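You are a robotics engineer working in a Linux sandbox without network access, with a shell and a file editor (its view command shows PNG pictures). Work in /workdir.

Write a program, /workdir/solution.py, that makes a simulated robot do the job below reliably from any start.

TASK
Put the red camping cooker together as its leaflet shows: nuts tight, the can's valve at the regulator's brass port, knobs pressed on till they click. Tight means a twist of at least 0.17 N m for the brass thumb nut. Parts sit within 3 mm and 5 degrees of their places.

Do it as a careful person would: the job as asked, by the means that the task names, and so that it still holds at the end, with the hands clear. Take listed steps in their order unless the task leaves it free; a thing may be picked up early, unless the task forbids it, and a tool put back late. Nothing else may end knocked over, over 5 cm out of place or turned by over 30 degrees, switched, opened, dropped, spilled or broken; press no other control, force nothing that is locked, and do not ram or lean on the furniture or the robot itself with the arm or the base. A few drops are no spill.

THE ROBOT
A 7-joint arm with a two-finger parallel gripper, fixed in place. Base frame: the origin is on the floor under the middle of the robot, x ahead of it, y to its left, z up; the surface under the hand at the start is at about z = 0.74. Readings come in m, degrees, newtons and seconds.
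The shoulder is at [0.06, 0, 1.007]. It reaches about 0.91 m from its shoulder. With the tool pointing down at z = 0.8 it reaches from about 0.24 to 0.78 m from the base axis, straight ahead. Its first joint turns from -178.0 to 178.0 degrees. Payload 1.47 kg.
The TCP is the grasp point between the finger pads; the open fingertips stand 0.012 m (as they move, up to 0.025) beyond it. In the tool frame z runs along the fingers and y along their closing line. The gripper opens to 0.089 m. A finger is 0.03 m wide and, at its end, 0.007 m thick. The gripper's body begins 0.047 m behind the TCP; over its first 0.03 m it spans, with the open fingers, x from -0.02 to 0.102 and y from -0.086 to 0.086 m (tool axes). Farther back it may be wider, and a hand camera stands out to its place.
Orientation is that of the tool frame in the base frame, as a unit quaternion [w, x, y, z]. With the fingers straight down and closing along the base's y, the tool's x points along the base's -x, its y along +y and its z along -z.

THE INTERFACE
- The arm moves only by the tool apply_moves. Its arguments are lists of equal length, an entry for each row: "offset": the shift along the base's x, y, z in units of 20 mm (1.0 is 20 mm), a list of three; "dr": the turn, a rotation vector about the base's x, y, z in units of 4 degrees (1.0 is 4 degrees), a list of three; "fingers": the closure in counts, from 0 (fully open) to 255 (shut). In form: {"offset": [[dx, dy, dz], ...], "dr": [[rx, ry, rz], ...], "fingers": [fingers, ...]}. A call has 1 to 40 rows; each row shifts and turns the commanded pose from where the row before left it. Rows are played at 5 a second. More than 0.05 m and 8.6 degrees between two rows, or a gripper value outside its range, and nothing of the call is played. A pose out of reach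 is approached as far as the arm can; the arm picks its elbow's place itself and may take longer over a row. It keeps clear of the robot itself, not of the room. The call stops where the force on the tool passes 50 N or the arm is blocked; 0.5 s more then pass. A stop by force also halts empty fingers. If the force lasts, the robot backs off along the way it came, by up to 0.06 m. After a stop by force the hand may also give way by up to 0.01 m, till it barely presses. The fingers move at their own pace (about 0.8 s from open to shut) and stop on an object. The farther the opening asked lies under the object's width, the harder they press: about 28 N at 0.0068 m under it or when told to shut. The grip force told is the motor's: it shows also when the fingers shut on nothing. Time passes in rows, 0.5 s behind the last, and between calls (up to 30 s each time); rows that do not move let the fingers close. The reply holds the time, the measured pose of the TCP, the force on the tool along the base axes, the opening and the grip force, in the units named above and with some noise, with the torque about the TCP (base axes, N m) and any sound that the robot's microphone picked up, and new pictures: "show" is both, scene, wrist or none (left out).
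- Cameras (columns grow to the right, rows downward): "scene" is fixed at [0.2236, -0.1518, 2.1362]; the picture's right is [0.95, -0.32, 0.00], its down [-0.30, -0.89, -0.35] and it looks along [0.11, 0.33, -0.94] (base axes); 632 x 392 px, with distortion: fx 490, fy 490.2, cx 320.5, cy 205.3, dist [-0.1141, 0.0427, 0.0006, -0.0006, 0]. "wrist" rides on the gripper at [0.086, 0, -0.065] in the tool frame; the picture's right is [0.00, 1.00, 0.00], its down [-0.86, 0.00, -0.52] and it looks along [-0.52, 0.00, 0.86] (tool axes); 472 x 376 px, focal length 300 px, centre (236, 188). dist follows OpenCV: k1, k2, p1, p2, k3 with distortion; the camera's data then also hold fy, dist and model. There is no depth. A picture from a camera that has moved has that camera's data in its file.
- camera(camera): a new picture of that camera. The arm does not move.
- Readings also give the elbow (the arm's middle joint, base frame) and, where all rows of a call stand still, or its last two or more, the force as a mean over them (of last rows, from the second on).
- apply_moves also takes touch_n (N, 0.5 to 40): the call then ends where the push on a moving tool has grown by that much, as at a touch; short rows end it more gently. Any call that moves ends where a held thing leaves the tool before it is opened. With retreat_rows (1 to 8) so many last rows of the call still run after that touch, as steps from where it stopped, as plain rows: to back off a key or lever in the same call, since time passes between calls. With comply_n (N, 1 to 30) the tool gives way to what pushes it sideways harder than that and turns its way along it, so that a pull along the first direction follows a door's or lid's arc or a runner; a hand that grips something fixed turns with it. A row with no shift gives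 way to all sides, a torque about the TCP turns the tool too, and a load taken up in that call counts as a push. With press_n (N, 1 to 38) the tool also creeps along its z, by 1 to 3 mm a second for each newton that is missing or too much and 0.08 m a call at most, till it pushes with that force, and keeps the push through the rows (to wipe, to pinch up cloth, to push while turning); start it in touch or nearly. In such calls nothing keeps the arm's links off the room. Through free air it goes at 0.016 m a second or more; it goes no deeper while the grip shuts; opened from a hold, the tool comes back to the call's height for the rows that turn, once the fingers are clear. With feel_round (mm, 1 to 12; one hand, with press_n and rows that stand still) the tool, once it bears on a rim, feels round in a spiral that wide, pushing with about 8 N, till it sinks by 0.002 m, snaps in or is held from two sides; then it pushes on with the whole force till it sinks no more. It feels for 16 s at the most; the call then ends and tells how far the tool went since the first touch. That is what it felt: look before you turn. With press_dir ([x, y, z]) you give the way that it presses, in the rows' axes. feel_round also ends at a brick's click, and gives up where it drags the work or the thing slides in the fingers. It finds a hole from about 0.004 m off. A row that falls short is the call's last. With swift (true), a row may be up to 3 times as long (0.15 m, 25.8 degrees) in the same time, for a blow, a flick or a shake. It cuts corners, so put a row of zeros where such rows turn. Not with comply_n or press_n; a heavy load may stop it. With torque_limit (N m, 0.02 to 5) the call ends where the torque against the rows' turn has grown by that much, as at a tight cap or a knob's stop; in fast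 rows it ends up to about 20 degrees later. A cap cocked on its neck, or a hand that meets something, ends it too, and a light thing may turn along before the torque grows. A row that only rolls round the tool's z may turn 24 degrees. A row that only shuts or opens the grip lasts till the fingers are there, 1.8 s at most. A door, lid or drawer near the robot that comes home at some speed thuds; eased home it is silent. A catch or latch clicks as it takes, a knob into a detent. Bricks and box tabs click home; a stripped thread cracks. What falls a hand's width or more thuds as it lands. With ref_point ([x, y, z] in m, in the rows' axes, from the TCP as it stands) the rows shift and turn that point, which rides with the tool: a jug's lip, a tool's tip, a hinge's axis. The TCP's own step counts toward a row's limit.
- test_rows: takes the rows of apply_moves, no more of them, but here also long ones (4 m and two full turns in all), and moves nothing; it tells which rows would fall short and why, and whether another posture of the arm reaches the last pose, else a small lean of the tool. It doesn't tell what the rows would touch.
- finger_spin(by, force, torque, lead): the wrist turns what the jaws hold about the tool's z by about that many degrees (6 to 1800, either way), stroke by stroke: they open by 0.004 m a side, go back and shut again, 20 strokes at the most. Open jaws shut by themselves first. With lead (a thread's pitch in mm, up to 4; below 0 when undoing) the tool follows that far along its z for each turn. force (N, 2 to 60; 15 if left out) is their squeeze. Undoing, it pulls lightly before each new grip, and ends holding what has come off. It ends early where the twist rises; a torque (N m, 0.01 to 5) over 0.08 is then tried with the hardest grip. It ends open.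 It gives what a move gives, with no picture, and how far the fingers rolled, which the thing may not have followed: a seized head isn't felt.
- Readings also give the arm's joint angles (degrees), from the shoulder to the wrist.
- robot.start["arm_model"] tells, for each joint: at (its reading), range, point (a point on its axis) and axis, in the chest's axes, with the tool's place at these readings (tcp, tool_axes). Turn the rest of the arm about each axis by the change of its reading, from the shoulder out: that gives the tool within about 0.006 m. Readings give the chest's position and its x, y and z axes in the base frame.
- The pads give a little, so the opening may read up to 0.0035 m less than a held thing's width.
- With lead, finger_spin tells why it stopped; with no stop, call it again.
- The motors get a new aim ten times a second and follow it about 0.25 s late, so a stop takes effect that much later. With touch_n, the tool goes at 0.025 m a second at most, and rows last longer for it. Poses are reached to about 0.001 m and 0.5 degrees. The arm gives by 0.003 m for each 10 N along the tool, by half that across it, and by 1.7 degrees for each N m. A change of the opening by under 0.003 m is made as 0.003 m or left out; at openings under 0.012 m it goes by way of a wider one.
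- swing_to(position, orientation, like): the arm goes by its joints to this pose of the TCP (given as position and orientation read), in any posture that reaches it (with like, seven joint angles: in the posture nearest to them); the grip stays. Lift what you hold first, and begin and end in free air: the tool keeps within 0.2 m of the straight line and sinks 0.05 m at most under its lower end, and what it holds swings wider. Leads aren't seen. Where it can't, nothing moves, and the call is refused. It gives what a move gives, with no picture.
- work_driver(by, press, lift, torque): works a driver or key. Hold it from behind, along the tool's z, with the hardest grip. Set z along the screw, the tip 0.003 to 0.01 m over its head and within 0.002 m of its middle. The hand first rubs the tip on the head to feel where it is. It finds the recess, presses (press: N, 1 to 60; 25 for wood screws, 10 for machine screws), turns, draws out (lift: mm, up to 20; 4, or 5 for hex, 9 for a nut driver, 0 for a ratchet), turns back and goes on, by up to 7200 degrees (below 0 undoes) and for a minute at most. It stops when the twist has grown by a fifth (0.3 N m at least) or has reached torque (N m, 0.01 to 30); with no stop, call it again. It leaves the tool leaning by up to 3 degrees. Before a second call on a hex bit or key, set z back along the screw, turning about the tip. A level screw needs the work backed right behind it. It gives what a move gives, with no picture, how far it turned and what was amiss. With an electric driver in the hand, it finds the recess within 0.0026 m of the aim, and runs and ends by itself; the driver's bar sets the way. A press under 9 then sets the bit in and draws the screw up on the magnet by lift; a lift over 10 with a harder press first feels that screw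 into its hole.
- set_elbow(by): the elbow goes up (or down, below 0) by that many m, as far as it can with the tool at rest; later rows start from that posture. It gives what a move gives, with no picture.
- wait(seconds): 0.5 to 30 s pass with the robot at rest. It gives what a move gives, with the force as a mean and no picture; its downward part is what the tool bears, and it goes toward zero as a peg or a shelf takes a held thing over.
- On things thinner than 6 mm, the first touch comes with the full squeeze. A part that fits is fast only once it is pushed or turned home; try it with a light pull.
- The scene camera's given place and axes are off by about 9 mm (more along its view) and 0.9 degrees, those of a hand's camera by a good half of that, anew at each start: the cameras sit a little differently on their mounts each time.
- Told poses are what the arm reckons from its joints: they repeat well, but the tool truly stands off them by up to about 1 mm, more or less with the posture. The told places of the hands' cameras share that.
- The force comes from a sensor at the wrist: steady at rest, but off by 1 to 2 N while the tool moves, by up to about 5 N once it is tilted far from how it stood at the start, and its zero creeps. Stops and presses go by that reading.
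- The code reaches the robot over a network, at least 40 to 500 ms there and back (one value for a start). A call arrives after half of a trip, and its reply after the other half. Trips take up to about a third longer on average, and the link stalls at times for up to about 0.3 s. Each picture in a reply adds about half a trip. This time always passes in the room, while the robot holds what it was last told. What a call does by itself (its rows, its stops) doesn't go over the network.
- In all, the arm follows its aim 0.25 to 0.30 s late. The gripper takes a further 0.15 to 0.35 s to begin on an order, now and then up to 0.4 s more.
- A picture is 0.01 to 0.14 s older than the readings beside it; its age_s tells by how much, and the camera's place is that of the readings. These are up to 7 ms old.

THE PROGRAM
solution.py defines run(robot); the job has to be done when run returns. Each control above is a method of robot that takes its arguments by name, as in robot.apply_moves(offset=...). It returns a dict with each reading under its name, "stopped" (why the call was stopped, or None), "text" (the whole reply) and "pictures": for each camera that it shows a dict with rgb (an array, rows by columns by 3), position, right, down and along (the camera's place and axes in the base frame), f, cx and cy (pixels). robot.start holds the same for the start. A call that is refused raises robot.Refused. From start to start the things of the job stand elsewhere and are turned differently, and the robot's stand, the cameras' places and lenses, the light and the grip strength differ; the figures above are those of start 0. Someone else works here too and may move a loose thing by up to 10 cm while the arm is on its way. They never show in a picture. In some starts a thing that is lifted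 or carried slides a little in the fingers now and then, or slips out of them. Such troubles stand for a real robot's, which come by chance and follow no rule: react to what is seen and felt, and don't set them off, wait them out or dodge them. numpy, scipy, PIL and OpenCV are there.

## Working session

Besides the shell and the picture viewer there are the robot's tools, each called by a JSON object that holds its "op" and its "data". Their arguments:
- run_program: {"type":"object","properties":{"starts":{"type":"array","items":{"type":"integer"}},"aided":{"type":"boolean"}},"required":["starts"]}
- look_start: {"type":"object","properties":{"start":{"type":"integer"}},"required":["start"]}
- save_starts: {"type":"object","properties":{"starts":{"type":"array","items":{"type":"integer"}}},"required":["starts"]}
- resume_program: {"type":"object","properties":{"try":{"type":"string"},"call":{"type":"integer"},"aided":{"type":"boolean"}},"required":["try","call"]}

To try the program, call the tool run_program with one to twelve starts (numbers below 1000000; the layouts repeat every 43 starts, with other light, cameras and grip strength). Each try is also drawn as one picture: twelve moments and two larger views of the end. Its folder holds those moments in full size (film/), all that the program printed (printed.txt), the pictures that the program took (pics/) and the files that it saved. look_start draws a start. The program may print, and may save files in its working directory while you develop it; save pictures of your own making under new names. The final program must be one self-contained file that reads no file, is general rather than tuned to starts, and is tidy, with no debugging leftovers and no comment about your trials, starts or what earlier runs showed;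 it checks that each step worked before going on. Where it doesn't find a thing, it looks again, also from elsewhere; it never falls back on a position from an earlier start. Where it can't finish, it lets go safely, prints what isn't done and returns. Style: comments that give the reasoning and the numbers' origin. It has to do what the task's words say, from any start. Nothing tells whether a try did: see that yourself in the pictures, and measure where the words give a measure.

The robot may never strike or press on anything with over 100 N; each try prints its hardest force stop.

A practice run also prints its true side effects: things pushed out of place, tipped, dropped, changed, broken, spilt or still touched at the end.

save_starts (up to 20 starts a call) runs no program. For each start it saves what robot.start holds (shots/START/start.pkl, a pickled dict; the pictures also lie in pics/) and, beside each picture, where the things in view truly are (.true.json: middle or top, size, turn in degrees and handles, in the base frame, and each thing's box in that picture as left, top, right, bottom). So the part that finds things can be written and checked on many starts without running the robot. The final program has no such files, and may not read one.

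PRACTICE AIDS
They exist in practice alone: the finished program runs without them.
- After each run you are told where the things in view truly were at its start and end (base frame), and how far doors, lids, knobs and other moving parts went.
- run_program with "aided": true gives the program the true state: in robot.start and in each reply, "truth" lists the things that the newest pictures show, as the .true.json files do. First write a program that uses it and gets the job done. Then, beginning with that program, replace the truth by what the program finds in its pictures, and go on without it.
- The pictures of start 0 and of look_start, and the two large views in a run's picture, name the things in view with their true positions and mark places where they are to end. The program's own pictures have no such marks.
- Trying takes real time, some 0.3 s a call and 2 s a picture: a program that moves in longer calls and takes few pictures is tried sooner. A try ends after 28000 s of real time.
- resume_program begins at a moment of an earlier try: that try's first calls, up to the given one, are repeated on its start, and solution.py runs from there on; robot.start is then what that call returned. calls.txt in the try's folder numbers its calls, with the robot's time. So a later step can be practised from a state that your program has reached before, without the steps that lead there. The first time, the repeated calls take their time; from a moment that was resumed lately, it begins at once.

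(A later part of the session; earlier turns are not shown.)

```bash
cd /workdir && cat dev/p6_room.py
```

```text
# ---------------------------------------------------------------- finding room to move

HOVER = 45.0                # from this far above a grip, the camera looks straight at the thing
AMPLE = 22.0                # room to spare on the way, over all errors of the survey
SWIVELS = (0, 30, -30)      # the elbow off to one side gets the wrist's roll past its limit
LEANS = (0, 10, -10, 20, -20, 30, -30, 40, -40, 50, -50)


def box_corners(boxes):
    return np.array([[box[i][0], box[j][1], box[k][2]]
                     for box in boxes for i, j, k in itertools.product((0, 1), repeat=3)])


def hull(gap, load):
    """Corners of the boxes round the hand and its load, in the tool frame."""
    corners = box_corners(hand_boxes(round(gap)))
    return np.vstack([corners, carry(load[1], box_corners([load[0].box]))]) if load else corners


def box_distance(boxes, points):
    """How far, up to 30 mm, the nearest of the points lies outside the boxes; below 0 inside."""
    p = points[((points > boxes[:, 0].min(0) - 30) & (points < boxes[:, 1].max(0) + 30)).all(1)]
    x, y, z = np.abs(p.T[:, None] - boxes.mean(1).T[..., None]) - np.ptp(boxes, axis=1).T[..., None] / 2
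    return np.maximum(np.maximum(x, y), z).min(initial=30)


def folded(azimuth, roll):
    """Joint angles that hold the tool upright, high and near the base, clear of everything."""
    return np.array([azimuth, -10, 0, 115, 0, 75, roll], float)


def steps(start, end, most):
    """Joint angles from after start up to end, no joint turning by more than its entry of most at a time."""
    return np.linspace(start, end, int(np.abs((end - start) / most).max()) + 2)[1:]


def wide(width):
    """The opening on the way down to a thing."""
    return min(OPEN, width + 13)


def loose(width):
    """The opening that lets a thing go; the fingers make no change under 3 mm, nor below 12 mm."""
    return min(OPEN, max(width + 5, 13))


@dataclass(eq=False)
class Grip:
    hand: np.ndarray        # the tool's pose in the frame of the thing
    width: float
    cost: float
    swivel: float = 0


@cache
def usual_grips(kind, leans):
    """Grips on an upright thing; the tool leans about the line on which the jaws close.

    A leaning finger takes the thing near its low corner, which keeps that corner off the table.
    """
    return [Grip(shift(hold.tips) @ shift(0, 0, 7 * abs(np.sin(np.radians(lean)))) @ turn("z", jaw) @ DOWN
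                 @ turn("y", lean) @ shift(8 * np.clip(lean / 20, -1, 1), 0, -tip_depth(hold.width)),
                 hold.width, (lean / 12) ** 2 + rank)
            for lean in leans for rank, hold in enumerate(kind.holds) for jaw in hold.jaws]


def slanted_grips(kind, poses):
    """Grips that turn a fallen thing from one pose to the other.

    In both the jaws close level and the fingers, 30 mm wide, point down and end 1 mm off the
    ground.  Within that they get the pinch as far onto their pads as they can: at their middle,
    or near either edge, which leaves room for a neighbour.
    """
    grips, grounds = [], [kind.ground(pose) + 1 for pose in poses]
    for hold, lean, which in itertools.product(kind.pinches, range(-180, 180, 6), (0, 1)):
        frame = shift(hold.tips) @ turn("y", -hold.lying) @ turn("z", hold.jaws[which]) @ DOWN @ turn("y", lean)
        tools = [pose @ frame for pose in poses]
        if all(tool[2, 2] < -0.25 and abs(tool[2, 1]) < 0.1 for tool in tools):
            for side in (span(8, 0.5), span(3, 0.5) + 12, span(3, 0.5) - 12):
                depth = np.min([(tool[2, 3] - ground + side * tool[2, 0] - 15 * abs(tool[2, 0])) / -tool[2, 2]
                                for tool, ground in zip(tools, grounds)], axis=0).clip(max=10)
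                on_pad = np.minimum(depth, 16 - np.abs(side))
                i = on_pad.argmax()
                if on_pad[i] > 0.5:
                    grips.append(Grip(frame @ shift(side[i], 0, depth[i] - tip_depth(hold.width)), hold.width,
                                      sum((lean_of(tool) / 25) ** 2 for tool in tools) + 6 / on_pad[i]))
    return grips


def pair(grips, take, put):
    """The cheapest of the grips that both finders allow, as each of them gives it, or None."""
    best, best_cost = None, np.inf
    for grip in sorted(grips, key=lambda g: g.cost):
        first = grip.cost < best_cost and take(grip)
        second = first and grip.cost + first.cost < best_cost and put(grip)
        if second and grip.cost + first.cost + second.cost < best_cost:
            best, best_cost = (first, second), grip.cost + first.cost + second.cost
    return best


class Room:
    """What stands where, and how near the robot comes to it."""

    def __init__(self, arm):
        self.arm = arm
        self.things = []
        self.table = None
        self.walls = np.zeros((0, 4))       # rows n with n . (x, y, z, 1) = distance from a wall

    def set_table(self, pose):
        """The table stands in a corner, 20 mm from the walls; all three far sides count as walls."""
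        self.table = pose
        sides = [(-1, 0, 0, TABLE_X + 20), (1, 0, 0, TABLE_X + 20), (0, -1, 0, TABLE_Y + 20)]
        self.walls = np.array(sides) @ inverse(pose)

    def cloud(self, without=None, near=None):
        """Surface points of the things; near a pose, only those that a hand there could reach."""
        points = np.vstack([np.zeros((0, 3))] + [carry(t.pose, t.kind.shape.skin)
                                                 for t in self.things if t is not without])
        if near is not None:
            away, up = np.linalg.norm(points[:, :2] - near[:2, 3], axis=1), points[:, 2] - near[2, 3]
            points = points[(up > -12) & (away < 110 + 3 * np.maximum(up, 0))]
        return points

    def clearance(self, joints, gap, cloud, load=None):
        """The least distance, up to 30 mm, of hand, forearm and load (a shape and its pose in the tool frame).

        Walls count as 5 mm nearer, being known less well than the things.  The pads' height over
        the table counts fourfold, since it is known best and they have to come close to it.
        """
        tools, pivots, _ = self.arm.forward(joints[None])
        tool, elbow, wrist = tools[0], pivots[0, 3], pivots[0, 5]
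        least = box_distance(hand_boxes(round(gap)), carry(inverse(tool), cloud))
        if load:
            shape, grip = load
            least = min(least, shape.distance(carry(inverse(tool @ grip), cloud)))
        corners = carry(tool, hull(gap, load))
        balls = np.vstack([carry(tool, [(0, 0, -190), (0, 0, -250)]), np.linspace(wrist, elbow, 5)])
        radii = np.array([55, 55, 90, 80, 70, 70, 80])
        high = cloud[cloud[:, 2] > balls[:, 2].min() - 120]
        least = min(least, (np.linalg.norm(high[:, None] - balls, axis=2) - radii).min(initial=30))
        for wall in self.walls:
            least = min(least, (corners @ wall[:3]).min() + wall[3] - 5,
                        (balls @ wall[:3] - radii).min() + wall[3] - 5)
        heights = corners[:, 2].reshape(-1, 8).min(1) - TABLE
        heights[[0, 4]] = 4 * heights[[0, 4]] + 3
        return min(least, heights.min(), (balls[:, 2] - radii).min() - TABLE)

    def masked(self, point, eye):
        """Whether the cooker stands between the eye and the point."""
        back = inverse(self.things[0].pose)
        return bool(COOKER.shape.hides(carry(back, [point]), carry(back, eye))[0])

    def grip_finder(self, thing, pose, taking):
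        """A function that gives the cheapest way to have a Grip on the thing at this pose, or None.

        It chooses among the thing's equal turns and the elbow's swivels.  Costs grow as joint
        limits and obstacles come near, and the arm must also reach the pose HOVER higher.
        """
        kind, others = thing.kind, self.cloud(thing, pose)

        @cache
        def cheapest(grip):
            checks = [(loose(grip.width), others)]
            if taking:
                checks = [(wide(grip.width), others), (grip.width, others),
                          (wide(grip.width), carry(pose, kind.shape.skin))]
            hands, options = np.array(kind.alike) @ grip.hand, []
            # What is round and lies may also be taken with the jaws tilted, by up to 37 degrees.
            hands = hands[[tool[2, 2] < -0.25 and abs(tool[2, 1]) < 0.6 for tool in pose @ hands]]
            tilts = np.degrees(np.arcsin((pose @ hands)[:, 2, 1]))
            for swivel in SWIVELS if len(hands) else ():
                joints, margin = self.arm.solve(np.vstack([pose @ hands, raised(pose, HOVER) @ hands]), swivel)
                margin = np.minimum(margin[:len(hands)], margin[len(hands):])
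                options += [(12 / (margin[i] + 3) + abs(swivel) / 30 + (tilts[i] / 20) ** 2
                             + abs(joints[i, 6]) / 500, i, swivel, joints[i])
                            for i in np.flatnonzero(margin > 0)]
            best, seen = None, set()
            for cost, i, swivel, joints in sorted(options, key=lambda option: option[0]):
                if (best and cost + 0.3 > best.cost) or i in seen:
                    continue
                seen.add(i)
                least = min(self.clearance(joints, gap, cloud) for gap, cloud in checks)
                cost += max(0, 10 / max(least, 1e-3) - 2.5)
                if taking:
                    cost += 2 * self.masked(carry(pose @ hands[i], (0, 0, tip_depth(grip.width))),
                                            (pose @ hands[i] @ MOUNT)[:3, 3])
                cost += 3 * any(np.allclose(hands[i], hand) for hand in thing.tried)
                if least > 0.7 and (best is None or cost < best.cost):
                    best = Grip(hands[i], grip.width, cost, swivel)
            return best
        return cheapest

    def stopovers(self, thing, rest=np.eye(4)):
        """Poses on the table, in easy reach, that leave the most room round the thing when it rests so."""
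        radius = thing.kind.shape.radius
        grid = np.array([(x, y, 0) for x in span(TABLE_X, 20) for y in span(TABLE_Y, 20)])
        spots = carry(self.table, grid)
        free = np.minimum(cKDTree(self.cloud(thing)[:, :2]).query(spots[:, :2])[0],
                          ((TABLE_X, TABLE_Y) - np.abs(grid[:, :2])).min(1) - 20) - radius
        merit = np.minimum(free, 70) - 0.3 * np.maximum(np.abs(np.hypot(spots[:, 0], spots[:, 1]) - 520) - 100, 0)
        merit = np.where(free > 8, merit - 0.01 * np.linalg.norm(spots - thing.pose[:3, 3], axis=1), -np.inf)
        for _ in range(4):
            if merit.max() == -np.inf:
                return
            spot = spots[merit.argmax()]
            merit[np.linalg.norm(spots - spot, axis=1) < 100] = -np.inf
            for yaw in (0,) if thing.kind.is_round(rest) else (-90, 90, 0, 180):
                yield upright(*spot, heading(spot) + yaw) @ rest

    def way(self, thing, seat):
        """Grips to take the thing and to put it, and the stopover to put it at first, if one is needed."""
        kind, now = thing.kind, thing.kind.resting(thing.pose)
        upright_grips = usual_grips(kind, LEANS) if now[2, 2] > 0.9 else []
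        if upright_grips:
            # A nut is spun about the tool's own axis.
            grips, ends = usual_grips(kind, (0,)) if kind is NUT else upright_grips, [seat]
        else:
            # One grip turns a fallen thing by a right angle, so upside down it takes two.  A pan
            # arm would hardly stay standing on its thin foot, so it goes straight to its seat if it can.
            then = kind.lying(kind.falls[0]) if now[2, 2] < -0.5 else np.eye(4)
            grips, ends = slanted_grips(kind, (now, then)), [seat] * (kind is PAN_ARM) + list(self.stopovers(thing, then))
        take, puts = self.grip_finder(thing, thing.pose, True), [self.grip_finder(thing, end, False) for end in ends]
        for end, put in zip(ends, puts):
            found = pair(grips, take, put)
            if found:
                return *found, None if end is seat else end
        # It is very near, very far, hemmed in or points the wrong way, so it is first laid elsewhere as it is.
        for carrying in (upright_grips, slanted_grips(kind, (now, now))):
            for spot in self.stopovers(thing, now):
                found = pair(carrying, take, self.grip_finder(thing, spot, False))
                again = self.grip_finder(thing, spot, True)
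                if found and any(pair(grips, again, put) for put in puts[:5]):
                    return *found, spot
        raise Stuck(f"there is no room to take the {kind.name} and put it in its place")

    def climb(self, joints, room, corners):
        """A way up from these joint angles to 300 mm, as (height of hand and load over the table, joints).

        Where straight up is tight or out of reach, the hand sidesteps and straightens as it rises.
        """
        tool, way = self.arm.forward(joints[None])[0][0], []
        while True:
            way.append((carry(tool, corners)[:, 2].min() - TABLE, joints))
            if way[-1][0] > 300:
                return way
            straighter = tool @ screw((0, 0, 0, *8 * np.cross((0, 0, -1), tool[2, :3])))
            tools = [shift(x, y, 15) @ t for t in (tool, straighter) for x in (0, -11, 11) for y in (0, -11, 11)]
            options, margins = self.arm.solve(tools, joints[2])
            merits = []
            for q, margin in zip(options, margins):
                merits.append(min(room(q), AMPLE) + 3 * min(margin, 0) - 0.05 * len(merits))
                if merits[-1] > AMPLE - 1:
                    break
            best = np.argmax(merits)
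            if margins[best] < -8 or room(options[best]) < min(1, room(joints) - 0.5):
                return way
            tool, joints = tools[best], options[best]

    def route(self, goal, swivel, held=None, load=None):
        """Joint angles to swing through on the way to the goal: up, across as low as is clear, and down.

        The least height, 75 mm, passes over any loose part, also one that has been moved unseen.
        """
        arm, cloud, corners = self.arm, self.cloud(held), hull(self.arm.gap, load)
        room = partial(self.clearance, gap=arm.gap, cloud=cloud, load=load)

        def clear(stops, need):
            return all(room(q) > need for a, b in zip(stops, stops[1:]) for q in steps(a, b, (2, 2, 3, 3, 6, 6, 12)))

        def pruned(stops):
            if len(stops) < 3 or clear([stops[0], stops[-1]], min(AMPLE, *map(room, stops)) - 1):
                return [stops[0], stops[-1]]
            return pruned(stops[:len(stops) // 2 + 1]) + pruned(stops[len(stops) // 2:])

        joints, margin = arm.solve([goal], swivel)
        if margin[0] < -5 or room(joints[0]) < 0:
            raise NoWay("a pose is out of reach or there is no room at it")
        climbs = [self.climb(q, room, corners) for q in (arm.joints, joints[0])]
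        for need, drawn_in, height in itertools.product((AMPLE - 2, 6), (False, True), (75, 110, 150, 220, 300)):
            up, down = ([q for _, q in way[:1 + sum(h < height for h, _ in way)]] for way in climbs)
            across = [folded(q[0] + 0.8 * q[2], q[6]) for q in (up[-1], down[-1]) if drawn_in]
            if clear([up[-1], *across, down[-1]], need):
                stops = pruned(up) + across + pruned(down)[::-1]
                # A swing may stray only 0.2 m from the straight line, so wide ones are split.
                return [q for a, b in zip(stops, stops[1:]) if np.abs(b - a).max() > 1
                        for q in steps(a, b, (55,) + (360,) * 6)]
        raise NoWay("there is no clear way for the arm")
```

```bash
cd /workdir && cat dev/p7_search.py
```

```text
# ---------------------------------------------------------------- searching

class Plan:
    """The views' edges laid on level planes and averaged: a plan of the place, height by height.

    An edge that truly lies at a plane's height falls on the same spot from every view, while
    edges at other heights smear out.
    """
    CELL = 1.5

    def __init__(self, views, frame, half_x, half_y, hiders=()):
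        self.views, self.size = views, (int(2 * half_x / self.CELL), int(2 * half_y / self.CELL))
        self.corner = frame @ shift(-half_x, -half_y, 0)
        self.masks, self.levels = [], {}
        for view in views:
            mask = np.zeros(view.image.shape[:2], np.uint8)
            mask[3:-3, 3:-3] = 1
            clouds = [carry(t.pose, t.kind.shape.points) for t in hiders]
            if view.tool is not None:
                clouds += [carry(view.tool, box_corners([box])) for box in hand_boxes(round(view.gap))[[0, 1, 4, 5]]]
            for cloud in clouds:
                cv2.fillConvexPoly(mask, cv2.convexHull(view.project(cloud).clip(-9e3, 9e3).astype(np.int32)), 0)
            self.masks.append(cv2.erode(mask, np.ones((5, 5))))

    def flatten(self, z, layer):
        """The mean over the views of layer(view, warp), where warp lays a picture on the height z."""
        total, count = 0.0, np.float32(0.5)
        for view, mask in zip(self.views, self.masks):
            to_camera = (inverse(view.pose) @ self.corner @ shift(0, 0, z))[:3, [0, 1, 3]]
            lens = np.array([[view.f, 0, view.centre[0]], [0, view.f, view.centre[1]], [0, 0, 1]])
            warp = partial(cv2.warpPerspective, M=lens @ to_camera * (self.CELL, self.CELL, 1), dsize=self.size,
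                           flags=cv2.INTER_LINEAR | cv2.WARP_INVERSE_MAP)
            seen = warp(mask)[..., None]
            total, count = total + seen * layer(view, warp), count + seen
        return total / count

    def level(self, z):
        if z not in self.levels:
            self.levels[z] = self.flatten(z, lambda view, warp: edge_field(warp(view.image), view.floor)[0])
        return self.levels[z]

    def candidates(self, kind, rest, count, yaws=None, taken=()):
        """The likeliest poses of a thing that rests so, off the places of the things in taken.

        Big things are sought on a coarser plan, so that steps of 4 degrees do for all sizes.
        """
        points, tangents = kind.shape.edges(carry(inverse(rest), (0, 0, 5000)))
        points, tangents = carry(rest, points), tangents @ rest[:3, :3].T
        flat = np.flatnonzero(np.abs(tangents[:, 2]) < 0.3)
        flat = flat[np.linspace(0, len(flat) - 1, min(len(flat), 90)).astype(int)]
        points, tangents = points[flat], tangents[flat]
        radius = np.hypot(points[:, 0], points[:, 1]).max()
        coarser = int(max(1, radius / 25 / self.CELL + 0.5))
        cell, rim = coarser * self.CELL, int(radius / coarser / self.CELL) + 2
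        heights, width, height = 4 * np.round(points[:, 2] / 4), self.size[0] // coarser, self.size[1] // coarser
        fields = {z: np.pad(cv2.resize(self.level(z)[:height * coarser, :width * coarser], (width, height),
                                       interpolation=cv2.INTER_AREA).transpose(2, 0, 1),
                            ((0, 0), (rim, rim), (rim, rim))) for z in set(heights)}
        if yaws is None:
            yaws = [0] if kind.is_round(rest) else range(0, 360, 4)
        best, best_yaw = np.full((height, width), -1, np.float32), np.zeros((height, width))
        for yaw in yaws:
            score = np.zeros_like(best)
            cells = np.round(carry(turn("z", yaw), points) / cell).astype(int) + rim
            angles = 2 * (np.arctan2(tangents[:, 1], tangents[:, 0]) + np.radians(yaw + 90))
            for (x, y, _), angle, z in zip(cells, angles, heights):
                for channel, share in zip(fields[z], (np.cos(angle), np.sin(angle))):
                    score = cv2.scaleAdd(channel[y:y + height, x:x + width], share, score)
            best_yaw[score > best] = yaw
            best = np.maximum(best, score)
        paint = self.flatten(np.median(heights), lambda view, warp: warp(np.float32(view.painted(kind.colour)))[..., None])
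        best *= np.minimum(1, 0.3 + 8 * cv2.blur(cv2.resize(paint, (width, height)), (2 * rim - 3,) * 2))
        for thing in taken:
            outline = carry(inverse(self.corner) @ thing.pose, thing.kind.shape.points)[:, :2] / cell
            outline = cv2.convexHull(outline.round().astype(np.int32))
            cv2.fillConvexPoly(best, outline, -1)
            cv2.polylines(best, [outline], True, -1, int(14 / cell) + 1)    # no part is narrower than this
        poses = []
        for _ in range(count):
            y, x = np.unravel_index(best.argmax(), best.shape)
            place = np.array([x, y]) * cell + (cell - self.CELL) / 2
            poses.append(self.corner @ upright(*place, 0, best_yaw[y, x]) @ rest)
            cv2.circle(best, (int(x), int(y)), max(4, rim // 4), -1, -1)
        return poses, cell


def tint(views, kind, pose, blockers=()):
    """The share of a thing's surface in sight that has its colour."""
    skin = kind.shape.skin[len(kind.shape.points):]
    skin, hits = skin[::len(skin) // 150 + 1], []
    for view in views if kind.colour != "any" else ():
        facing = carry(pose, skin[~kind.shape.hides(skin, carry(inverse(pose), view.pose[:3, 3]))])
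        u, v = view.project(facing[view.shows(facing, blockers)]).round().astype(int).T
        hits.extend(view.painted(kind.colour)[v, u])
    return float(np.mean(hits)) if hits else 1.0


def overlaps(kind, pose, blockers):
    """Whether a thing at this pose would reach into another, or under the cooker's 4 mm of feet."""
    skin = carry(raised(pose, 5), kind.shape.skin)
    return any(shape.distance(carry(inverse(place), skin)) < -3.5 for shape, place in blockers)


def likeliest(findings):
    """Of pairs (finding, merit), that with the most merit."""
    return max(findings, key=lambda finding: finding[1])


def sighting(plan, kind, rest, known, yaws=None):
    """The best fit of a thing that rests so, and its merit from 0 to 1: its edges, if its colour is there."""
    poses, cell = plan.candidates(kind, rest, 5, yaws, known)
    found = []
    for pose in poses:
        blockers = hiding(known, pose)
        pose, edges = sharpen(plan.views, kind, pose, 1.5 * cell, blockers)
        # Only small marks tell the plate's quarter turns apart, and the regulator's half turns.
        if kind is DRIP_PLATE:
            turns = [pose, pose @ turn("z", 90)]
            pose = max(turns, key=lambda p: sweep(plan.views, stud_holes_shape(), [p], blockers)[0])
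        elif kind is REGULATOR and lean_of(pose) < 1:
            turned = sharpen(plan.views, kind, pose @ turn("z", 180), 3, blockers)
            pose, edges = likeliest([(pose, edges), turned])
        colour = min(1, 0.3 + 7 * tint(plan.views, kind, pose, blockers))
        found.append((pose, 0.0 if overlaps(kind, pose, blockers) else edges * colour))
    return likeliest(found)


def askew(pose):
    """Poses of a pan arm that has tipped in its own plane, as it does in a socket; the given one comes in the middle."""
    return np.array([pose @ shift(PAN_ARM.middle + (x, 0, z)) @ turn("y", a) @ shift(-PAN_ARM.middle)
                     for a in span(56, 4) for x in span(10, 2) for z in span(12, 2)])


def bored(views, pose, blockers):
    """Above 0 if the views show a knob's dark bore where this pose has it, below 0 if they show a plain face."""
    rings = [carry(pose, [(r * np.cos(a), r * np.sin(a), z) for r in (1, 6) for a in range(6)]) for z in span(2, 1)]
    merit = 0.0
    for view in views:
        eye = carry(inverse(pose), view.pose[:3, 3])
        if eye[2] < -0.35 * np.linalg.norm(eye) and view.shows(rings[2], blockers).all():
            light = np.median(sample(view.image, view.project(rings)).sum(2).reshape(-1, 2, 6), axis=2)
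            merit += 0.7 - (light[:, 0] / light[:, 1]).min()
    return merit


def on_print(views, pose, blockers):
    """Slide the leaflet along its foot onto its print, since its pale ends hardly show against the wall.

    The two upper rows of drawings are 400 mm wide and lie 15 mm right of its middle.  Also gives
    how dense the edges are there: about 0.5 on the print, under 0.1 on a bare wall.
    """
    xs = span(600, 5)
    spots = carry(pose @ PAGE, list(itertools.product(xs, range(100, 260, 5), [0])))
    ink = np.max([view.shows(spots, blockers) * np.linalg.norm(sample(view.field, view.project(spots)[None])[0], axis=1)
                  for view in views], axis=0)
    ink = np.convolve(ink.reshape(len(xs), -1).mean(1), np.full(80, 1 / 80), "same")
    return pose @ shift(xs[ink.argmax()] - 15, 0, 0), ink.max()


def hiding(things, pose):
    """Shapes and poses of those things that stand near enough to hide something at this pose."""
    return [(t.kind.shape, t.pose) for t in things
            if np.linalg.norm(t.pose[:3, 3] - pose[:3, 3]) < 110 + 1.3 * t.kind.shape.radius]


def aim(eye, target, roll=0.0):
    """The tool pose that has the camera at eye look at target; at roll 0 it is on the hand's far side."""
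    along = (target - eye) / np.linalg.norm(target - eye)
    right = np.cross(along, turn("z", heading(eye) + roll)[:3, 0])
    right /= np.linalg.norm(right)
    camera = shift(eye)
    camera[:3, :3] = np.array([right, np.cross(along, right), along]).T
    return camera @ inverse(MOUNT)


def reddest_spot(view):
    """Where, within the arm's reach, the view shows the most red at about the cooker's height."""
    spots = view.on_level(np.argwhere(view.painted("red"))[:, ::-1], TABLE + 60)
    spots = spots[np.hypot(spots[:, 0], spots[:, 1]) < 900]
    spots = spots[::len(spots) // 600 + 1]
    if len(spots) < 20:
        return None
    near = np.linalg.norm(spots[:, None] - spots, axis=2) < 150
    return spots[near[near.sum(1).argmax()]].mean(0)
```

```bash
cd /workdir && cat dev/p8_job.py
```

```text
# ---------------------------------------------------------------- knowing where things are

SURE = 0.5                  # merit from which a sighting counts; chance matches stay under it
FAINT = 0.28                # a fallen thing may show no better than this from afar
# Big things first, so that no small one is found in the details of a big one.
WANTED = (DRIP_PLATE, COVER, RACK, CAN, GUARD, BURNER, BURNER_TOP, FLAME_RING, REGULATOR, BLACK, BLUE, ORANGE, NUT, NUT)


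class Scout:
    """Carries the camera about and keeps the room up to date."""

    def __init__(self, robot):
        self.robot = robot
        self.arm = Arm(robot)
        self.room = Room(self.arm)
        self.cooker = None
        self.held, self.grip = None, None       # the thing in the hand, and its pose in the tool frame

    def travel(self, goal, swivel=0):
        load = self.held and (self.held.kind.shape, self.grip)
        for choice in sorted(SWIVELS, key=lambda s: abs(s - swivel)):
            try:
                for joints in self.room.route(goal, choice, self.held, load):
                    self.arm.swing(joints)
            except NoWay:
                note("noway", choice, self.arm.joints, locals().get("joints"))
                continue
            if self.arm.move(goal, still=1):
                raise Trouble(f"the arm was stopped on its way: {self.arm.reply['stopped']}")
            return
        raise NoWay("the arm found no clear way to a pose")

    def visit(self, goals):
        """A view from the first of these tool poses that the hand can get to with room to spare."""
        joints, margins = self.arm.solve(goals)
        cloud = self.room.cloud(self.held)
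        for goal, q, margin in zip(goals, joints, margins):
            if margin > 3 and self.room.clearance(q, self.arm.gap, cloud) > 20:
                try:
                    self.travel(goal)
                except NoWay:
                    continue
                return [self.arm.look()]
        return []

    def gaze(self, target, offset, roll=0.0):
        """A view of the target from this offset, or from nearer the base if that is out of reach."""
        eye = target + offset
        inward = -np.r_[eye[:2], 0] / np.linalg.norm(eye[:2])
        return self.visit([aim(eye + pull * inward, target, roll) for pull in (0, 50, -50, 100, -100, 150, 220, 300)])

    def close_up(self, target, sides, distance=200):
        """A slanting view of the target from one of these sides (headings), the steeper the better.

        Where a neighbour leaves no room for that, it is taken from 60 mm farther off.
        """
        for reach in (distance, distance + 60):
            goals = []
            for slant, side in itertools.product((31, 15, 45, 60), sides):
                eye = target + carry(turn("z", side) @ turn("y", slant), (0, 0, reach))
                goals += [aim(eye, target, side - heading(eye) + roll) for roll in (0, 180, 90, -90)]
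            views = self.visit(sorted(goals, key=lambda goal: lean_of(goal) // 10))
            if views:
                break
        return views

    def find_cooker(self):
        """Look where the scene camera shows red, and failing that all along the front."""
        picture = self.robot.start["pictures"]["scene"]
        guesses = [reddest_spot(View(picture, camera_pose(picture)))]
        guesses += [carry(turn("z", a), (520, 0, TABLE + DECK)) for a in (0, 40, -25, 70)]
        for guess in (g for g in guesses if g is not None):
            # The hand may start close to a wall, so it turns away from there before it unfolds.
            self.arm.swing(folded(heading(guess), self.arm.joints[6]))
            for _ in range(2):
                views = self.gaze(guess, carry(turn("z", heading(guess)), (450, 0, TABLE + 480)) - guess)
                if not views:
                    break
                # Till it is calibrated, the camera may be 15 mm nearer or farther than is stated.
                plan = Plan(views, upright(*guess[:2], TABLE), 350, 350)
                pose, merit = likeliest(sighting(plan, COOKER, shift(0, 0, z), []) for z in span(16, 8))
                note("cooker", unscrew(pose), merit)
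                if merit > 0.58:
                    return raised(pose, TABLE - pose[2, 3])
                guess = reddest_spot(views[0])
                if guess is None:
                    break
        raise Trouble("the cooker was not found")

    def calibrate_camera(self):
        """Find the cooker, and with it how the hand camera truly sits; gives the views taken."""
        for _ in range(3):
            pose, views = self.find_cooker(), []
            self.cooker = Thing(COOKER, pose, mounted=True)
            self.room.things = [self.cooker]
            middle = carry(pose, (0, 0, DECK))
            for roll, slant in ((0, 0), (90, 0), (90, 31), (0, 31), (-90, 31), (-90, 0)):
                offset = carry(turn("z", heading(middle) + roll) @ turn("y", slant), (0, 0, 320))
                views += self.gaze(middle, offset, roll)
            mount, self.cooker.pose, found = calibrate(views, self.arm.mount, pose)
            note("mount", unscrew(inverse(MOUNT) @ mount), unscrew(self.cooker.pose), len(views), found)
            if len(views) >= 4 and found > 0.82:
                self.arm.mount = mount
                return views
        raise Trouble("the views of the cooker do not agree")

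    def overview(self):
        """Views of the whole table.  The hand stays near the cooker, away from any wall."""
        frame = upright(*self.cooker.pose[:2, 3], TABLE, heading(self.cooker.pose[:3, 3]))
        views = []
        for ahead, left in ((-1, -1), (1, -1), (1, 0), (1, 1), (-1, 1), (-1, 0)):
            target = carry(frame, (-20 + 130 * ahead, 290 * left, 0))
            views += self.gaze(target, carry(frame, (-40 + 80 * ahead, 220 * left, 420)) - target)
        return views

    def comb(self):
        """Nearer views of the table, tile by tile."""
        tiles = [(x, y) for x in (-330, -110, 110, 330) for y in (-260, -60, 140) if y < 0 or abs(x) > 200]
        return [view for x, y in tiles for view in self.gaze(carry(self.room.table, (x, y, 0)), (0, 0, 330))]

    def find_leaflet(self):
        """It stands behind the cooker, where the hand and the forearm have to keep clear of it."""
        table, views = self.room.table, []
        for places in (((-110, 90), (70, -90)), ((-200, -90), (-20, 90), (160, 90))):
            for x, roll in places:
                target = carry(table, (x / 2, 210, 110))
                views += self.gaze(target, carry(table, (x, -130, 450)) - target, roll)
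            if views:
                plan = Plan(views, table @ shift(0, TABLE_Y / 2, 0), TABLE_X, TABLE_Y / 2, [self.cooker])
                pose, edges = sighting(plan, LEAFLET, np.eye(4), [self.cooker], range(-20, 21, 2))
                pose, ink = on_print(views, pose, hiding([self.cooker], pose))
                note("leaflet", unscrew(inverse(table) @ pose), edges, ink, len(views))
                if min(edges, ink) > 0.35:
                    self.room.things.append(Thing(LEAFLET, pose))
                    return
        raise Trouble("the leaflet was not found")

    def survey(self):
        """Find the table, the leaflet and every part; parts that stay unfound are sought when they are due."""
        views = self.calibrate_camera()
        room, cooker = self.room, self.cooker
        frame = upright(*cooker.pose[:2, 3], TABLE, heading(cooker.pose[:3, 3]) - 90)
        for _ in range(2):
            views += self.overview()
            poses, cell = Plan(views, frame, 720, 620, [cooker]).candidates(TABLE_TOP, np.eye(4), 8, range(-90, 90, 2))
            # Its pale edges show faintly, and two of them would also fit with the cooker far from its middle.
            fits = [sharpen(views, TABLE_TOP, pose, 1.5 * cell) for pose in poses]
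            table, merit = likeliest((pose, edges - np.linalg.norm((pose - frame)[:3, 3]) / 1500) for pose, edges in fits)
            note("table", unscrew(table), merit)
            if merit > 0.38:
                break
        else:
            raise Trouble("the edges of the table were not found")
        room.set_table(table)
        self.find_leaflet()
        missing = self.identify(views, WANTED)
        if missing:
            self.identify(self.comb(), missing)

    def identify(self, views, kinds, frame=None, half=(TABLE_X + 25, TABLE_Y + 25), fallen=False):
        """Add to the room the things of these kinds that the views show; gives the kinds not found."""
        room, missing = self.room, []
        hiders = [t for t in room.things if t.kind in (COOKER, LEAFLET)]
        plan = Plan(views, room.table if frame is None else frame, *half, hiders)
        for kind in kinds:
            # The holder is sought together with the pan arms in it.
            stale = [t for t in room.things if kind is RACK and t.kind in (RACK, PAN_ARM) and not t.mounted]
            known = [t for t in room.things if not (t.lost or t in stale or t.kind is CAN_REST)]
            pose, merit = likeliest(sighting(plan, kind, rest, known) for rest in kind.rests(fallen))
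            new = [Thing(kind, pose)]
            if kind is RACK:
                new, merit = self.racked(views, pose, known, fallen)
            elif kind is CAN and not any(t.kind is CAN_REST for t in room.things):
                room.things.append(Thing(CAN_REST, raised(pose, TABLE - pose[2, 3])))
            note("found", kind, pose, merit)
            if merit < (FAINT if fallen and kind.falls else SURE):
                missing.append(kind)
                continue
            for old in [t for t in room.things if t.kind is kind and t.lost][:1]:
                stale.append(old)
                new[0].tried = old.tried
            room.things = [t for t in room.things if t not in stale] + new
            # From afar it shows neither for certain nor how it lies.  The fainter, the more proof it takes.
            for thing in (t for t in new if fallen and t.kind.falls):
                thing.lost = self.inspect(thing) < (0.48 if thing.kind is PAN_ARM else 0.8 - min(merit, SURE))
        return missing

    def racked(self, views, pose, known, fallen):
        """The holder, which may point either way, with the pan arms still in it; and their merit."""
        options, due = [], len(SLOTS) - sum(t.kind is PAN_ARM for t in known)
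        for rack in (pose, pose @ turn("z", 180)):
            blockers = hiding(known, rack)
            poses = [best_of(views, PAN_ARM.shape, askew(p), blockers) if fallen else p for p in rack @ SLOTS]
            fits = [sharpen(views, PAN_ARM, p, 2, blockers) for p in poses]
            merits = 1.5 * np.array([merit for _, merit in fits])       # a third of their edges is black on black
            note("racked", 100 * merits)
            filled = sorted(i for i in np.argsort(-merits)[:due] if merits[i] >= 0.6 * abs(merits.max())) or [0]
            options.append(([Thing(RACK, rack)] + [Thing(PAN_ARM, fits[i][0]) for i in filled], merits[filled].mean()))
        return likeliest(options)

    def inspect(self, thing):
        """See from near by and from four sides how a small thing lies; gives the share of its edges found."""
        kind, middle, views = thing.kind, carry(thing.pose, thing.kind.middle), []
        self.arm.fingers(OPEN)
        for side in heading(thing.pose[:3, 1]) + np.array([0, 90, 180, 270]):
            views += self.close_up(middle, (side, side + 25, side - 25), 170)
        others = self.others(thing)
        blockers = hiding(others, thing.pose)
        if not views:
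            return 0.0
        if kind is PAN_ARM:
            thing.pose = best_of(views, kind.shape, askew(thing.pose), blockers)
            return self.refit(thing, views, 3, np.full(6, 2.0))
        plan = Plan(views, shift(*middle[:2], TABLE), 60, 60, [self.cooker])
        fits = [sighting(plan, kind, rest, others) for rest in kind.rests(True)]
        thing.pose = likeliest(fits + [sharpen(views, kind, thing.pose, 2, blockers)])[0]
        note("inspected", kind, thing.pose, max(f[1] for f in fits), len(views))
        if kind in KNOBS:
            ends = thing.pose, thing.pose @ shift(0, 0, kind.shape.box[1, 2]) @ turn("x", 180)
            note("ends", [round(float(bored(views, pose, blockers)), 2) for pose in ends], len(views))
            thing.pose = max(ends, key=lambda pose: bored(views, pose, blockers))
        return self.refit(thing, views, 0, level(1, 1))

    def seek(self, kind):
        """A loose thing of this kind.  One that is lost is sought round its last place, then everywhere."""
        for attempt in range(4):
            due = [t for t in self.room.things if t.kind is kind and not t.mounted]
            lost = [t for t in due if t.lost]
            if due and not lost:
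                return due[0]
            if attempt == 3:
                raise Stuck(f"the {kind.name} was not found")
            self.arm.fingers(OPEN)
            if lost and attempt == 0:
                spot = np.r_[lost[0].pose[:2, 3], TABLE]
                views, area = self.gaze(spot, (0, 0, 330)), (shift(spot), (200, 200))
                for side in (90, -90):
                    views += self.close_up(spot, [heading(spot) + side, heading(spot) + 1.6 * side], 300)
            else:
                views, area = self.comb() + (self.overview() if attempt == 2 else []), ()
            # A pan arm has most likely fallen back into its holder, or has been moved along with it.
            if views and kind is PAN_ARM:
                self.identify(views, [RACK], *area, fallen=True)
            placed = sum(t.kind is kind and not t.lost for t in self.room.things)
            if views and placed < sum(step[0] is kind for step in STEPS):
                self.identify(views, [kind], *area, fallen=True)

    def others(self, thing):
        return [t for t in self.room.things if t is not thing and not t.lost]

    def in_sight(self, thing, view):
        """Whether the view shows enough of the thing's edges to judge by."""
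        return len(view.edges(thing.kind.shape, thing.pose, hiding(self.others(thing), thing.pose))[0]) > 15

    def refit(self, thing, views, reach, spread):
        """Fit a thing that is within reach mm of its pose; gives the share of its edges found."""
        shape, blockers = thing.kind.shape, hiding(self.others(thing), thing.pose)
        poses = nearby(thing.pose, reach, 1.0, (0,) if thing.kind.is_round(thing.pose) else span(reach / 2, 2))
        pose, found = fit(views, shape, poses[sweep(views, shape, poses, blockers).argmax()], spread, blockers)
        note("refit", thing, pose, found, views, blockers)
        thing.pose = pose
        return found

    def assembly(self):
        """The cooker with what is on it, as one shape.  Small parts have too much play to lend their edges."""
        whole = Shape()
        for thing in self.room.things:
            if thing.mounted:
                whole.include(thing.kind.shape, inverse(self.cooker.pose) @ thing.pose, thing.kind.shape.radius > 80)
        return whole

    def move_assembly(self, pose):
        change = pose @ inverse(self.cooker.pose)
        for thing in self.room.things:
            if thing.mounted:
                thing.pose = change @ thing.pose

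    def refit_cooker(self, views, newcomer=None):
        """Fit the cooker to views from where the hand works, so that the arm's own error there cancels.

        One close view tells its turn less well than that is known already.  But it is light, and
        pushing a part in may have shifted and turned it.
        """
        whole = self.assembly()
        blockers = [(newcomer.kind.shape, newcomer.pose) if newcomer else (self.held.kind.shape, views[0].tool @ self.grip)]
        if sum(len(view.edges(whole, self.cooker.pose, blockers)[0]) for view in views) < 52:
            return                          # from close over it, the plate in the hand hides all but one edge
        pose, found = fit(views, whole, self.cooker.pose, level(1, 0.3 * (len(views) > 1), 0.7), blockers)
        shifted = best_of(views, whole, nearby(pose, 8, 1, span(2, 0.5)), blockers)
        if not np.allclose(shifted, pose):
            note("SHIFTED", unscrew(inverse(pose) @ shifted), found)
            pose, found = fit(views, whole, shifted, level(1, 0.5, 0.7), blockers)
        note("refit", self.cooker, pose, found, views, blockers)
        if found > 0.35:
            self.move_assembly(pose)
        elif not newcomer:
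            self.cooker.lost = True
            raise Trouble("the cooker is not where it was")

    def refind_cooker(self):
        whole, middle = Kind(COOKER.name, self.assembly(), "red"), carry(self.cooker.pose, (0, 0, DECK))
        views = [view for x in (-90, 90) for view in self.gaze(middle, carry(self.cooker.pose, (x, -90, 450)) - middle)]
        if views:
            pose, merit = sighting(Plan(views, self.cooker.pose, 330, 330), whole, np.eye(4), [], range(-44, 45, 2))
            note("cooker again", unscrew(inverse(self.cooker.pose) @ pose), merit)
            if merit > SURE:
                self.move_assembly(pose)
                self.cooker.lost = False
                return
        raise Trouble("the cooker was not found again")
```

```bash
cd /workdir && cat dev/p9_work.py; cat dev/x_dev.py
```

```text
# ---------------------------------------------------------------- the work

TOUCH = 6.0                 # N; well over the force reading's error in motion, too little to shift a grip
TRIES = 8                   # for each step


class Fitter(Scout):
    """Takes the parts and fits them."""

    def __init__(self, robot):
        super().__init__(robot)
        self.pick, self.origin = None, None     # the latest Grip, and where its thing stood

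    def holding(self):
        """Whether the opening is still the held thing's width; the pads give by up to 3.5 mm."""
        return -min(4, 0.6 * self.pick.width) < self.arm.gap - self.pick.width < 3

    def follow(self, view):
        """See how the held thing has moved in the fingers.  A pan arm, seen edge-on, does not show it."""
        thing, kind = self.held, self.held.kind
        thing.pose = view.tool @ self.grip
        if not self.holding():
            raise Trouble(f"the {kind.name} is no longer in the fingers")
        note("arm in hand", self, view)
        if kind is PAN_ARM:
            return
        # Any part may slide down.  Big ones also swing about the pads, and big round ones twist between them.
        pads = view.tool @ shift(0, 0, tip_depth(self.pick.width) - 6)
        swing, twist = 8 * (kind.shape.radius > 40), 8 * (kind in (GUARD, DRIP_PLATE))
        poses = [raised(pads @ turn("z", a) @ turn("y", b) @ inverse(pads) @ thing.pose, rise)
                 for a in span(twist, 1) for b in span(swing, 2) for rise in span(14, 1)]
        spread = np.array([0.7, 0.4, 0.7, 2 * (kind is GUARD), swing / 8, twist / 4])
        pose, found = fit([view], kind.shape, best_of([view], kind.shape, poses), spread, (), pads, (5, 4, 3, 2, 1.5, 1.5))
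        note("held", thing, pose, found, [view], ())
        self.grip = inverse(view.tool) @ pose

    def take(self, thing, pick, least):
        """Look, go down round the thing, look again, close and lift; least is the share of edges to be found."""
        arm, kind, views = self.arm, thing.kind, []
        self.pick = pick
        arm.fingers(wide(pick.width))
        middle, hover = carry(thing.pose, kind.middle), raised(thing.pose @ pick.hand, HOVER)
        if kind is PAN_ARM:
            # From the grip it is seen edge-on, which leaves its place along its length open.
            views = self.close_up(middle, heading(thing.pose[:3, 1]) + np.array([0, 180]))
        elif self.room.masked(middle, (hover @ arm.mount)[:3, 3]):
            views = self.close_up(middle, heading(middle - self.cooker.pose[:3, 3]) + np.array([0, 60, -60]))
        self.travel(hover, pick.swivel)
        thing.lost = True
        views.append(arm.look())
        if self.refit(thing, views, 6, level(2, 2, 0.5)) < least:
            raise Trouble(f"the {kind.name} is not where it was")
        for height in (HOVER - 12, 6, 0):
            goal = thing.pose @ pick.hand
            if arm.move(raised(goal, height), step=5 if height else 1.5, still=1, touch_n=TOUCH):
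                note("met", arm.tool[2, 3] - goal[2, 3])
                if arm.tool[2, 3] > goal[2, 3] + 2:
                    raise Trouble(f"the fingers met something on the way down to the {kind.name}")
                arm.move(raised(arm.tool, 0.7))     # they have only touched the table
        views.append(arm.look())
        if self.in_sight(thing, views[-1]) and self.refit(thing, views[-1:], 0, level(0.3, 0.3)) < 0.3:
            raise Trouble(f"the {kind.name} has moved away")
        self.refit(thing, views, 0, level(1, 1, 0.7))
        arm.fingers(max(0, pick.width - 9))         # 7 mm under the width gives the full 28 N
        if not self.holding():
            raise Trouble(f"the fingers did not close on the {kind.name}")
        # The jaws centre the thing and square its faces; only the plate's round collar keeps its turn.
        off = unscrew(inverse(arm.tool) @ thing.pose @ pick.hand) * (kind is not GUARD, 0, 1, 0, 1, kind is DRIP_PLATE)
        self.held, self.grip, self.origin = thing, screw(off) @ inverse(pick.hand), thing.pose
        thing.lost = False
        note("grip", self)
        # No part weighs near 12 N, so a greater pull means that it is caught.
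        if arm.move(raised(arm.tool, HOVER), step=5, touch_n=12):
            note("lift", arm.reply["stopped"])
            self.let_go()
            thing.lost = True
            raise Trouble(f"the {kind.name} did not come up")

    def bring(self, place, put, on_cooker):
        """Bring the held thing just over place(), which moves as the cooker is refitted; gives the tool's goal."""
        arm, kind = self.arm, self.held.kind
        same = min(kind.alike, key=lambda s: np.abs(s @ inverse(self.grip) - put.hand)[:3, :3].sum())

        def goal():
            return place() @ same @ inverse(self.grip)

        self.travel(raised(goal(), kind.entry + 28), put.swivel)
        for height in (10, 3):
            view = arm.look()
            self.follow(view)
            if on_cooker:
                self.refit_cooker([view])
            if arm.move(raised(goal(), kind.entry + height), step=5, still=1, touch_n=TOUCH):
                note("early", arm.tool[2, 3] - goal()[2, 3], arm.reply["stopped"])
                break
        return goal()

    def proud(self, goal):
        """How far the held thing is still over its place."""
        if not self.holding():
            raise Trouble(f"the {self.held.kind.name} is no longer in the fingers")
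        return self.arm.tool[2, 3] - goal[2, 3]

    def lower(self, goal):
        """Go down till the held thing touches."""
        self.arm.move(raised(goal, -3), step=1.2, touch_n=TOUCH)
        note("lowered", self.arm.tool[:3, 3] - goal[:3, 3], self.arm.force, (self.arm.reply["stopped"] or "")[:60])
        return self.proud(goal)

    def push(self, goal, **feeling):
        """Push the held thing down lightly."""
        self.arm.move(still=4, press_n=10, press_dir=[0, 0, -1], **feeling)
        note("felt" if feeling else "pushed", self.arm.tool[:3, 3] - goal[:3, 3], self.arm.force, self.arm.reply["stopped"])
        return self.proud(goal)

    def let_go(self):
        thing, arm = self.held, self.arm
        thing.pose, self.held = arm.tool @ self.grip, None
        arm.fingers(max(arm.gap, loose(self.pick.width)))
        if lean_of(arm.tool) > 25:                  # slanted fingers may stand under an overhang
            arm.move(arm.tool @ shift(0, 0, -12), step=4)
        arm.move(raised(arm.tool, HOVER), step=8, still=1)

    def set_down(self, spot, put):
        thing = self.held
        self.lower(self.bring(lambda: spot, put, False))
        self.let_go()
        thing.pose = spot

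    def fetch(self, kind, seat, least):
        """Get a part of this kind into the hand, held as its seat needs it; gives the Grip to put it with."""
        for _ in range(6):
            thing = self.seek(kind)
            pick, put, spot = self.room.way(thing, seat)
            note("way", kind.name, round(lean_of(thing.pose @ pick.hand)), round(lean_of(put.hand)), pick.cost, put.cost, spot is not None)
            thing.tried += [pick.hand, put.hand]
            fallen = thing.pose[2, 2] < 0.9
            self.take(thing, pick, least)
            if spot is None:
                return put
            self.set_down(spot, put)
            thing.lost = fallen             # it may have rolled or toppled, or have lain the other way round
        raise Trouble(f"the {kind.name} cannot be held as its place needs it")

    def screw_down(self):
        """Turn the nut down its stud, some 7 turns of 1 mm, till the twist is well over the 0.17 N m asked for.

        With one turn to a call the strokes keep to the middle of the wrist's range.  More would
        drive the wrist to its limit, and the elbow ever farther aside.  The jaws open first, so
        that no pull is left on the wrist: the spin would keep it up and draw the nut off.
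        """
        arm = self.arm
        arm.fingers(loose(self.pick.width))
        for _ in range(14):
            stopped = arm.read(self.robot.finger_spin(by=360, force=15, torque=0.25, lead=1.0))
            note("spin", arm.tool[2, 3], stopped, arm.reply.get("heard"), arm.reply.get("fingers rolled"), arm.joints[[2, 6]])
            if stopped and "torque" in stopped:
                return True
            if abs(arm.joints[2]) > 45:
                arm.read(self.robot.set_elbow(by=0.2))
        return False

    def press_home(self, knob):
        """Press on the knob with the shut fingertips, harder and harder, till it clicks.

        Pushed by its sides it would slide through the pads.  Push fits take up to 35 N.  Of
        leaning fingers the low corner goes on its middle, or they would cock it on its stem.
        """
        arm = self.arm
        top = carry(knob.pose, (0, 0, knob.kind.shape.points[:, 2].max()))
        arm.fingers(0)
        corner = np.clip(-160 * arm.tool[2, 0], -14, 14)
        goal = shift(top - carry(arm.tool, (corner, 0, tip_depth(0)))) @ arm.tool
        arm.move(raised(goal, 8), step=8, still=1, touch_n=TOUCH)
        arm.move(goal, step=1.2, touch_n=TOUCH)
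        note("on knob", arm.tool[:3, 3] - goal[:3, 3], arm.force, (arm.reply["stopped"] or "")[:20])
        for force in (*range(8, 39, 3), 38, 38):
            if not arm.clicked:
                # The arm bends outward as it presses, by some 0.5 mm for each newton that it then drags sideways.
                arm.move(shift(0.4 * arm.force * (1, 1, 0)) @ arm.tool, still=5, press_n=force, press_dir=[0, 0, -1])
                note("press", force, arm.tool[:3, 3] - goal[:3, 3], arm.force, arm.reply["stopped"], arm.reply.get("heard"))
        arm.move(raised(goal, 25), step=8)
        arm.fingers(loose(self.pick.width))

    def fit_in(self, place, put):
        """Put the held part in its place, let go only once it is down, and make it fast if it is to be."""
        arm, thing, kind = self.arm, self.held, self.held.kind
        arm.clicked = False
        for _ in range(3):
            goal = self.bring(place, put, True)
            # A snug part only needs a push; feeling round with it would drag the cooker along.
            if any(way(goal) < kind.proud for way in (self.lower, self.push, partial(self.push, feel_round=3))):
                break
            arm.move(raised(goal, kind.entry + 20), step=8)
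        else:
            raise Trouble(f"the {kind.name} does not go into its place")
        # A nut that has been turned or a knob that has clicked would lift the cooker if it were taken again.
        thing.mounted = kind is NUT
        tight = kind is not NUT or self.screw_down()
        self.let_go()
        thing.pose = place()
        if not tight:
            raise Trouble(f"a {kind.name} does not get tight")
        if kind in KNOBS:
            if not arm.clicked:
                self.press_home(thing)
            if not arm.clicked:
                raise Trouble(f"the {kind.name} does not click")
            thing.mounted = True

    def check(self, thing, place):
        """See the part at its place, from two sides, and from more while there is doubt.

        The limits leave a margin to the task's 3 mm and 5 degrees for the error of the fit.
        """
        kind, views = thing.kind, [self.arm.look()]
        side = heading(views[0].pose[:3, 3] - thing.pose[:3, 3])
        for sides in ((90, -90), (-90, 180), (45, 135, -45, -135)):
            views += self.close_up(carry(place(), kind.middle), [side + s for s in sides])
            thing.pose = place()
            self.refit_cooker(views, thing)
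            thing.pose = place()
            found = self.refit(thing, views, 3, np.full(6, 1.5))
            off = shift(-kind.middle) @ inverse(place()) @ thing.pose @ shift(kind.middle)
            note("sits", kind.name, unscrew(off), found)
            if found > 0.48 and np.linalg.norm(off[:3, 3]) < 2.4 and lean_of(off) < 4:
                thing.mounted = True
                return
        thing.lost = self.inspect(thing) < 0.35 if kind is PAN_ARM else found <= 0.48
        raise Trouble(f"the {kind.name} does not sit right")

    def free_hand(self):
        """After a mishap: lift the hand clear, and put what it still holds back where it came from."""
        arm, thing = self.arm, self.held
        arm.move(still=3)                           # empty fingers take a moment to close
        if thing and not self.holding():
            thing.pose, thing.lost, self.held = arm.tool @ self.grip, True, None
            note("DROPPED", self, thing)
        if not self.held:
            arm.fingers(loose(arm.gap))
        if arm.tool[2, 3] < TABLE + 170:
            arm.move(raised(arm.tool, HOVER), step=8, still=1)
        if self.held:
            self.set_down(self.origin, self.pick)

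    def mount(self, kind, host_kind, seat):
        """Do one step of the leaflet, and do it again where something went amiss."""
        host, thing = next(t for t in self.room.things if t.kind is host_kind), None

        def place():
            return host.pose @ seat

        for attempt in range(TRIES):
            try:
                if attempt:
                    self.free_hand()
                if self.cooker.lost:
                    self.refind_cooker()
                put = self.fetch(kind, place(), max(0.38, 0.52 - 0.07 * attempt))
                thing = self.held
                self.fit_in(place, put)
                self.check(thing, place)
                return
            except Trouble as trouble:
                note("TROUBLE", trouble)
                if isinstance(trouble, Stuck) or (thing and thing.mounted) or attempt == TRIES - 1:
                    raise

    def withdraw(self):
        """Leave the hand empty and clear.  What cannot be put back is lowered onto whatever is under it."""
        arm = self.arm
        try:
            self.free_hand()
        except Trouble:
            if self.held:
                arm.move(raised(arm.tool, TABLE - arm.tool[2, 3]), step=5, touch_n=TOUCH)
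                self.let_go()
        self.travel(arm.forward(folded(arm.joints[0], arm.joints[6])[None])[0][0])


def run(robot):
    fitter, done = Fitter(robot), 0
    note("job", fitter)
    try:
        fitter.survey()
        for step in STEPS:
            fitter.mount(*step)
            done += 1
        print("The cooker is put together.")
    except Trouble as trouble:
        print(f"Stopped because {trouble}. Not done:", ", ".join(kind.name for kind, _, _ in STEPS[done:]))
    try:
        fitter.withdraw()
    except Trouble as trouble:
        print(f"The hand could not be drawn back: {trouble}")
    note("end")


# ---- development only
import pickle, time
np.set_printoptions(precision=1, suppress=True, linewidth=200)
LOG, JOB, TRUTH = [], [], [[]]
def say(*a):
    with open('notes.txt', 'a') as f: print(*a, file=f)
KINDS = {k.name: k for k in (COOKER, BURNER, DRIP_PLATE, NUT, FLAME_RING, BURNER_TOP, GUARD, PAN_ARM, REGULATOR, CAN, COVER, ORANGE, BLUE, BLACK, LEAFLET, RACK, CAN_REST)}
MID = {COOKER: (0, 0, 44.5), BURNER: (0, 0, 27.1), DRIP_PLATE: (0, 0, 8.5), NUT: (0, 0, 11), FLAME_RING: (0, 0, 9.6), BURNER_TOP: (0, 0, 8.5), GUARD: (0, 0, 14), PAN_ARM: (-15.5, 0, 22),
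       REGULATOR: (0, 2, 27), CAN: (0, 0, CAN_R), COVER: (0, 0, 13), ORANGE: (0, 0, 8.5), BLUE: (0, 0, 12), BLACK: (0, 0, 10)}
def vs_truth(kind, pose):
    c = [t for t in TRUTH[0] if t['name'] == kind.name]
    if not c or kind not in MID: return ''
    m = carry(pose, MID[kind]); t = min(c, key=lambda t: np.linalg.norm(1000 * np.array(t['centre']) - m))
    return f"T{1000 * np.array(t['centre']) - m} tilt{t.get('tilt')}/{lean_of(pose):.0f}" + ('' if kind.alike is ROUND else f" yaw{wrap(t['yaw'] - heading(pose[:3, 0]), 180):.0f}")
def note(what, *a):
    if what == "job":
        JOB.append(a[0]); robot = a[0].robot; cam = robot.camera
        def camera(**k):
            r = cam(**k); TRUTH[0] = r.get('truth') or []; return r
        try: robot.camera = camera
        except Exception as e: say('no spy', e)
        return
    if what == "heard" and not a[0]: return
    if what == "views":
        pickle.dump(dict(views=[(v.image.clip(0, 255).astype('u1'), v.pose, v.tool, v.gap, v.f) for v in a[0]], table=JOB[0].room.table, cooker=JOB[0].cooker.pose, truth=TRUTH[0]), open('views.pkl', 'wb')); return
    if what == "arm in hand":
        f, v = a
        if f.held.kind is not PAN_ARM: return
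        what, a = "held", (f.held, v.tool @ f.grip, 0, [v], ())
    if what == "grip":
        f = a[0]; v = f.arm.look(); what, a = "held", (f.held, v.tool @ f.grip, 0, [v], ())
    if what == "DROPPED":
        f, th = a; v = f.arm.look(); LOG.append(dict(what='drop', name=th.kind.name, before=th.pose, pose=th.pose, found=0, rgb=v.image.clip(0, 255).astype('u1'), cam=v.pose, tool=v.tool, gap=v.gap, truth=TRUTH[0], things=[]))
        a = (th.kind.name, th.pose[:3, 3], vs_truth(th.kind, th.pose)); save_log()
    t = f"t={JOB[0].arm.reply['t']:.0f}" if JOB else ''
    if what == "end": say(t, 'cpu', time.process_time()); save_log()
    elif what in ("found", "inspected"): say(f"  {what} {a[0].name} {a[1][:3, 3]} m={a[2]:.2f}", vs_truth(a[0], a[1]), *a[3:])
    elif what in ("refit", "held"):
        thing, pose, found, views, blockers = a[:5]
        d = np.r_[pose[:3, 3] - thing.pose[:3, 3], unscrew(pose @ inverse(thing.pose))[3:]]
        say(f"  [{len(LOG)}] {t} {what} {thing.kind.name} d={d} f={found:.2f} gap={JOB[0].arm.gap:.1f}", vs_truth(thing.kind, pose), *(f'{x:.2f}' if np.isscalar(x) else x for x in a[5:]))
        v = views[-1]
        LOG.append(dict(what=what, name=thing.kind.name, before=thing.pose.copy(), pose=pose.copy(), found=found, rgb=v.image.clip(0, 255).astype('u1'), cam=v.pose, tool=v.tool, gap=v.gap, truth=TRUTH[0],
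                        things=[(t.kind.name, t.pose.copy()) for t in JOB[0].room.things if t is not thing]))
    else:
        say(" ", t, what, *(f'{x:.2f}' if isinstance(x, float) else x for x in a))
def save_log():
    pickle.dump(LOG, open("log.pkl", "wb"))
```

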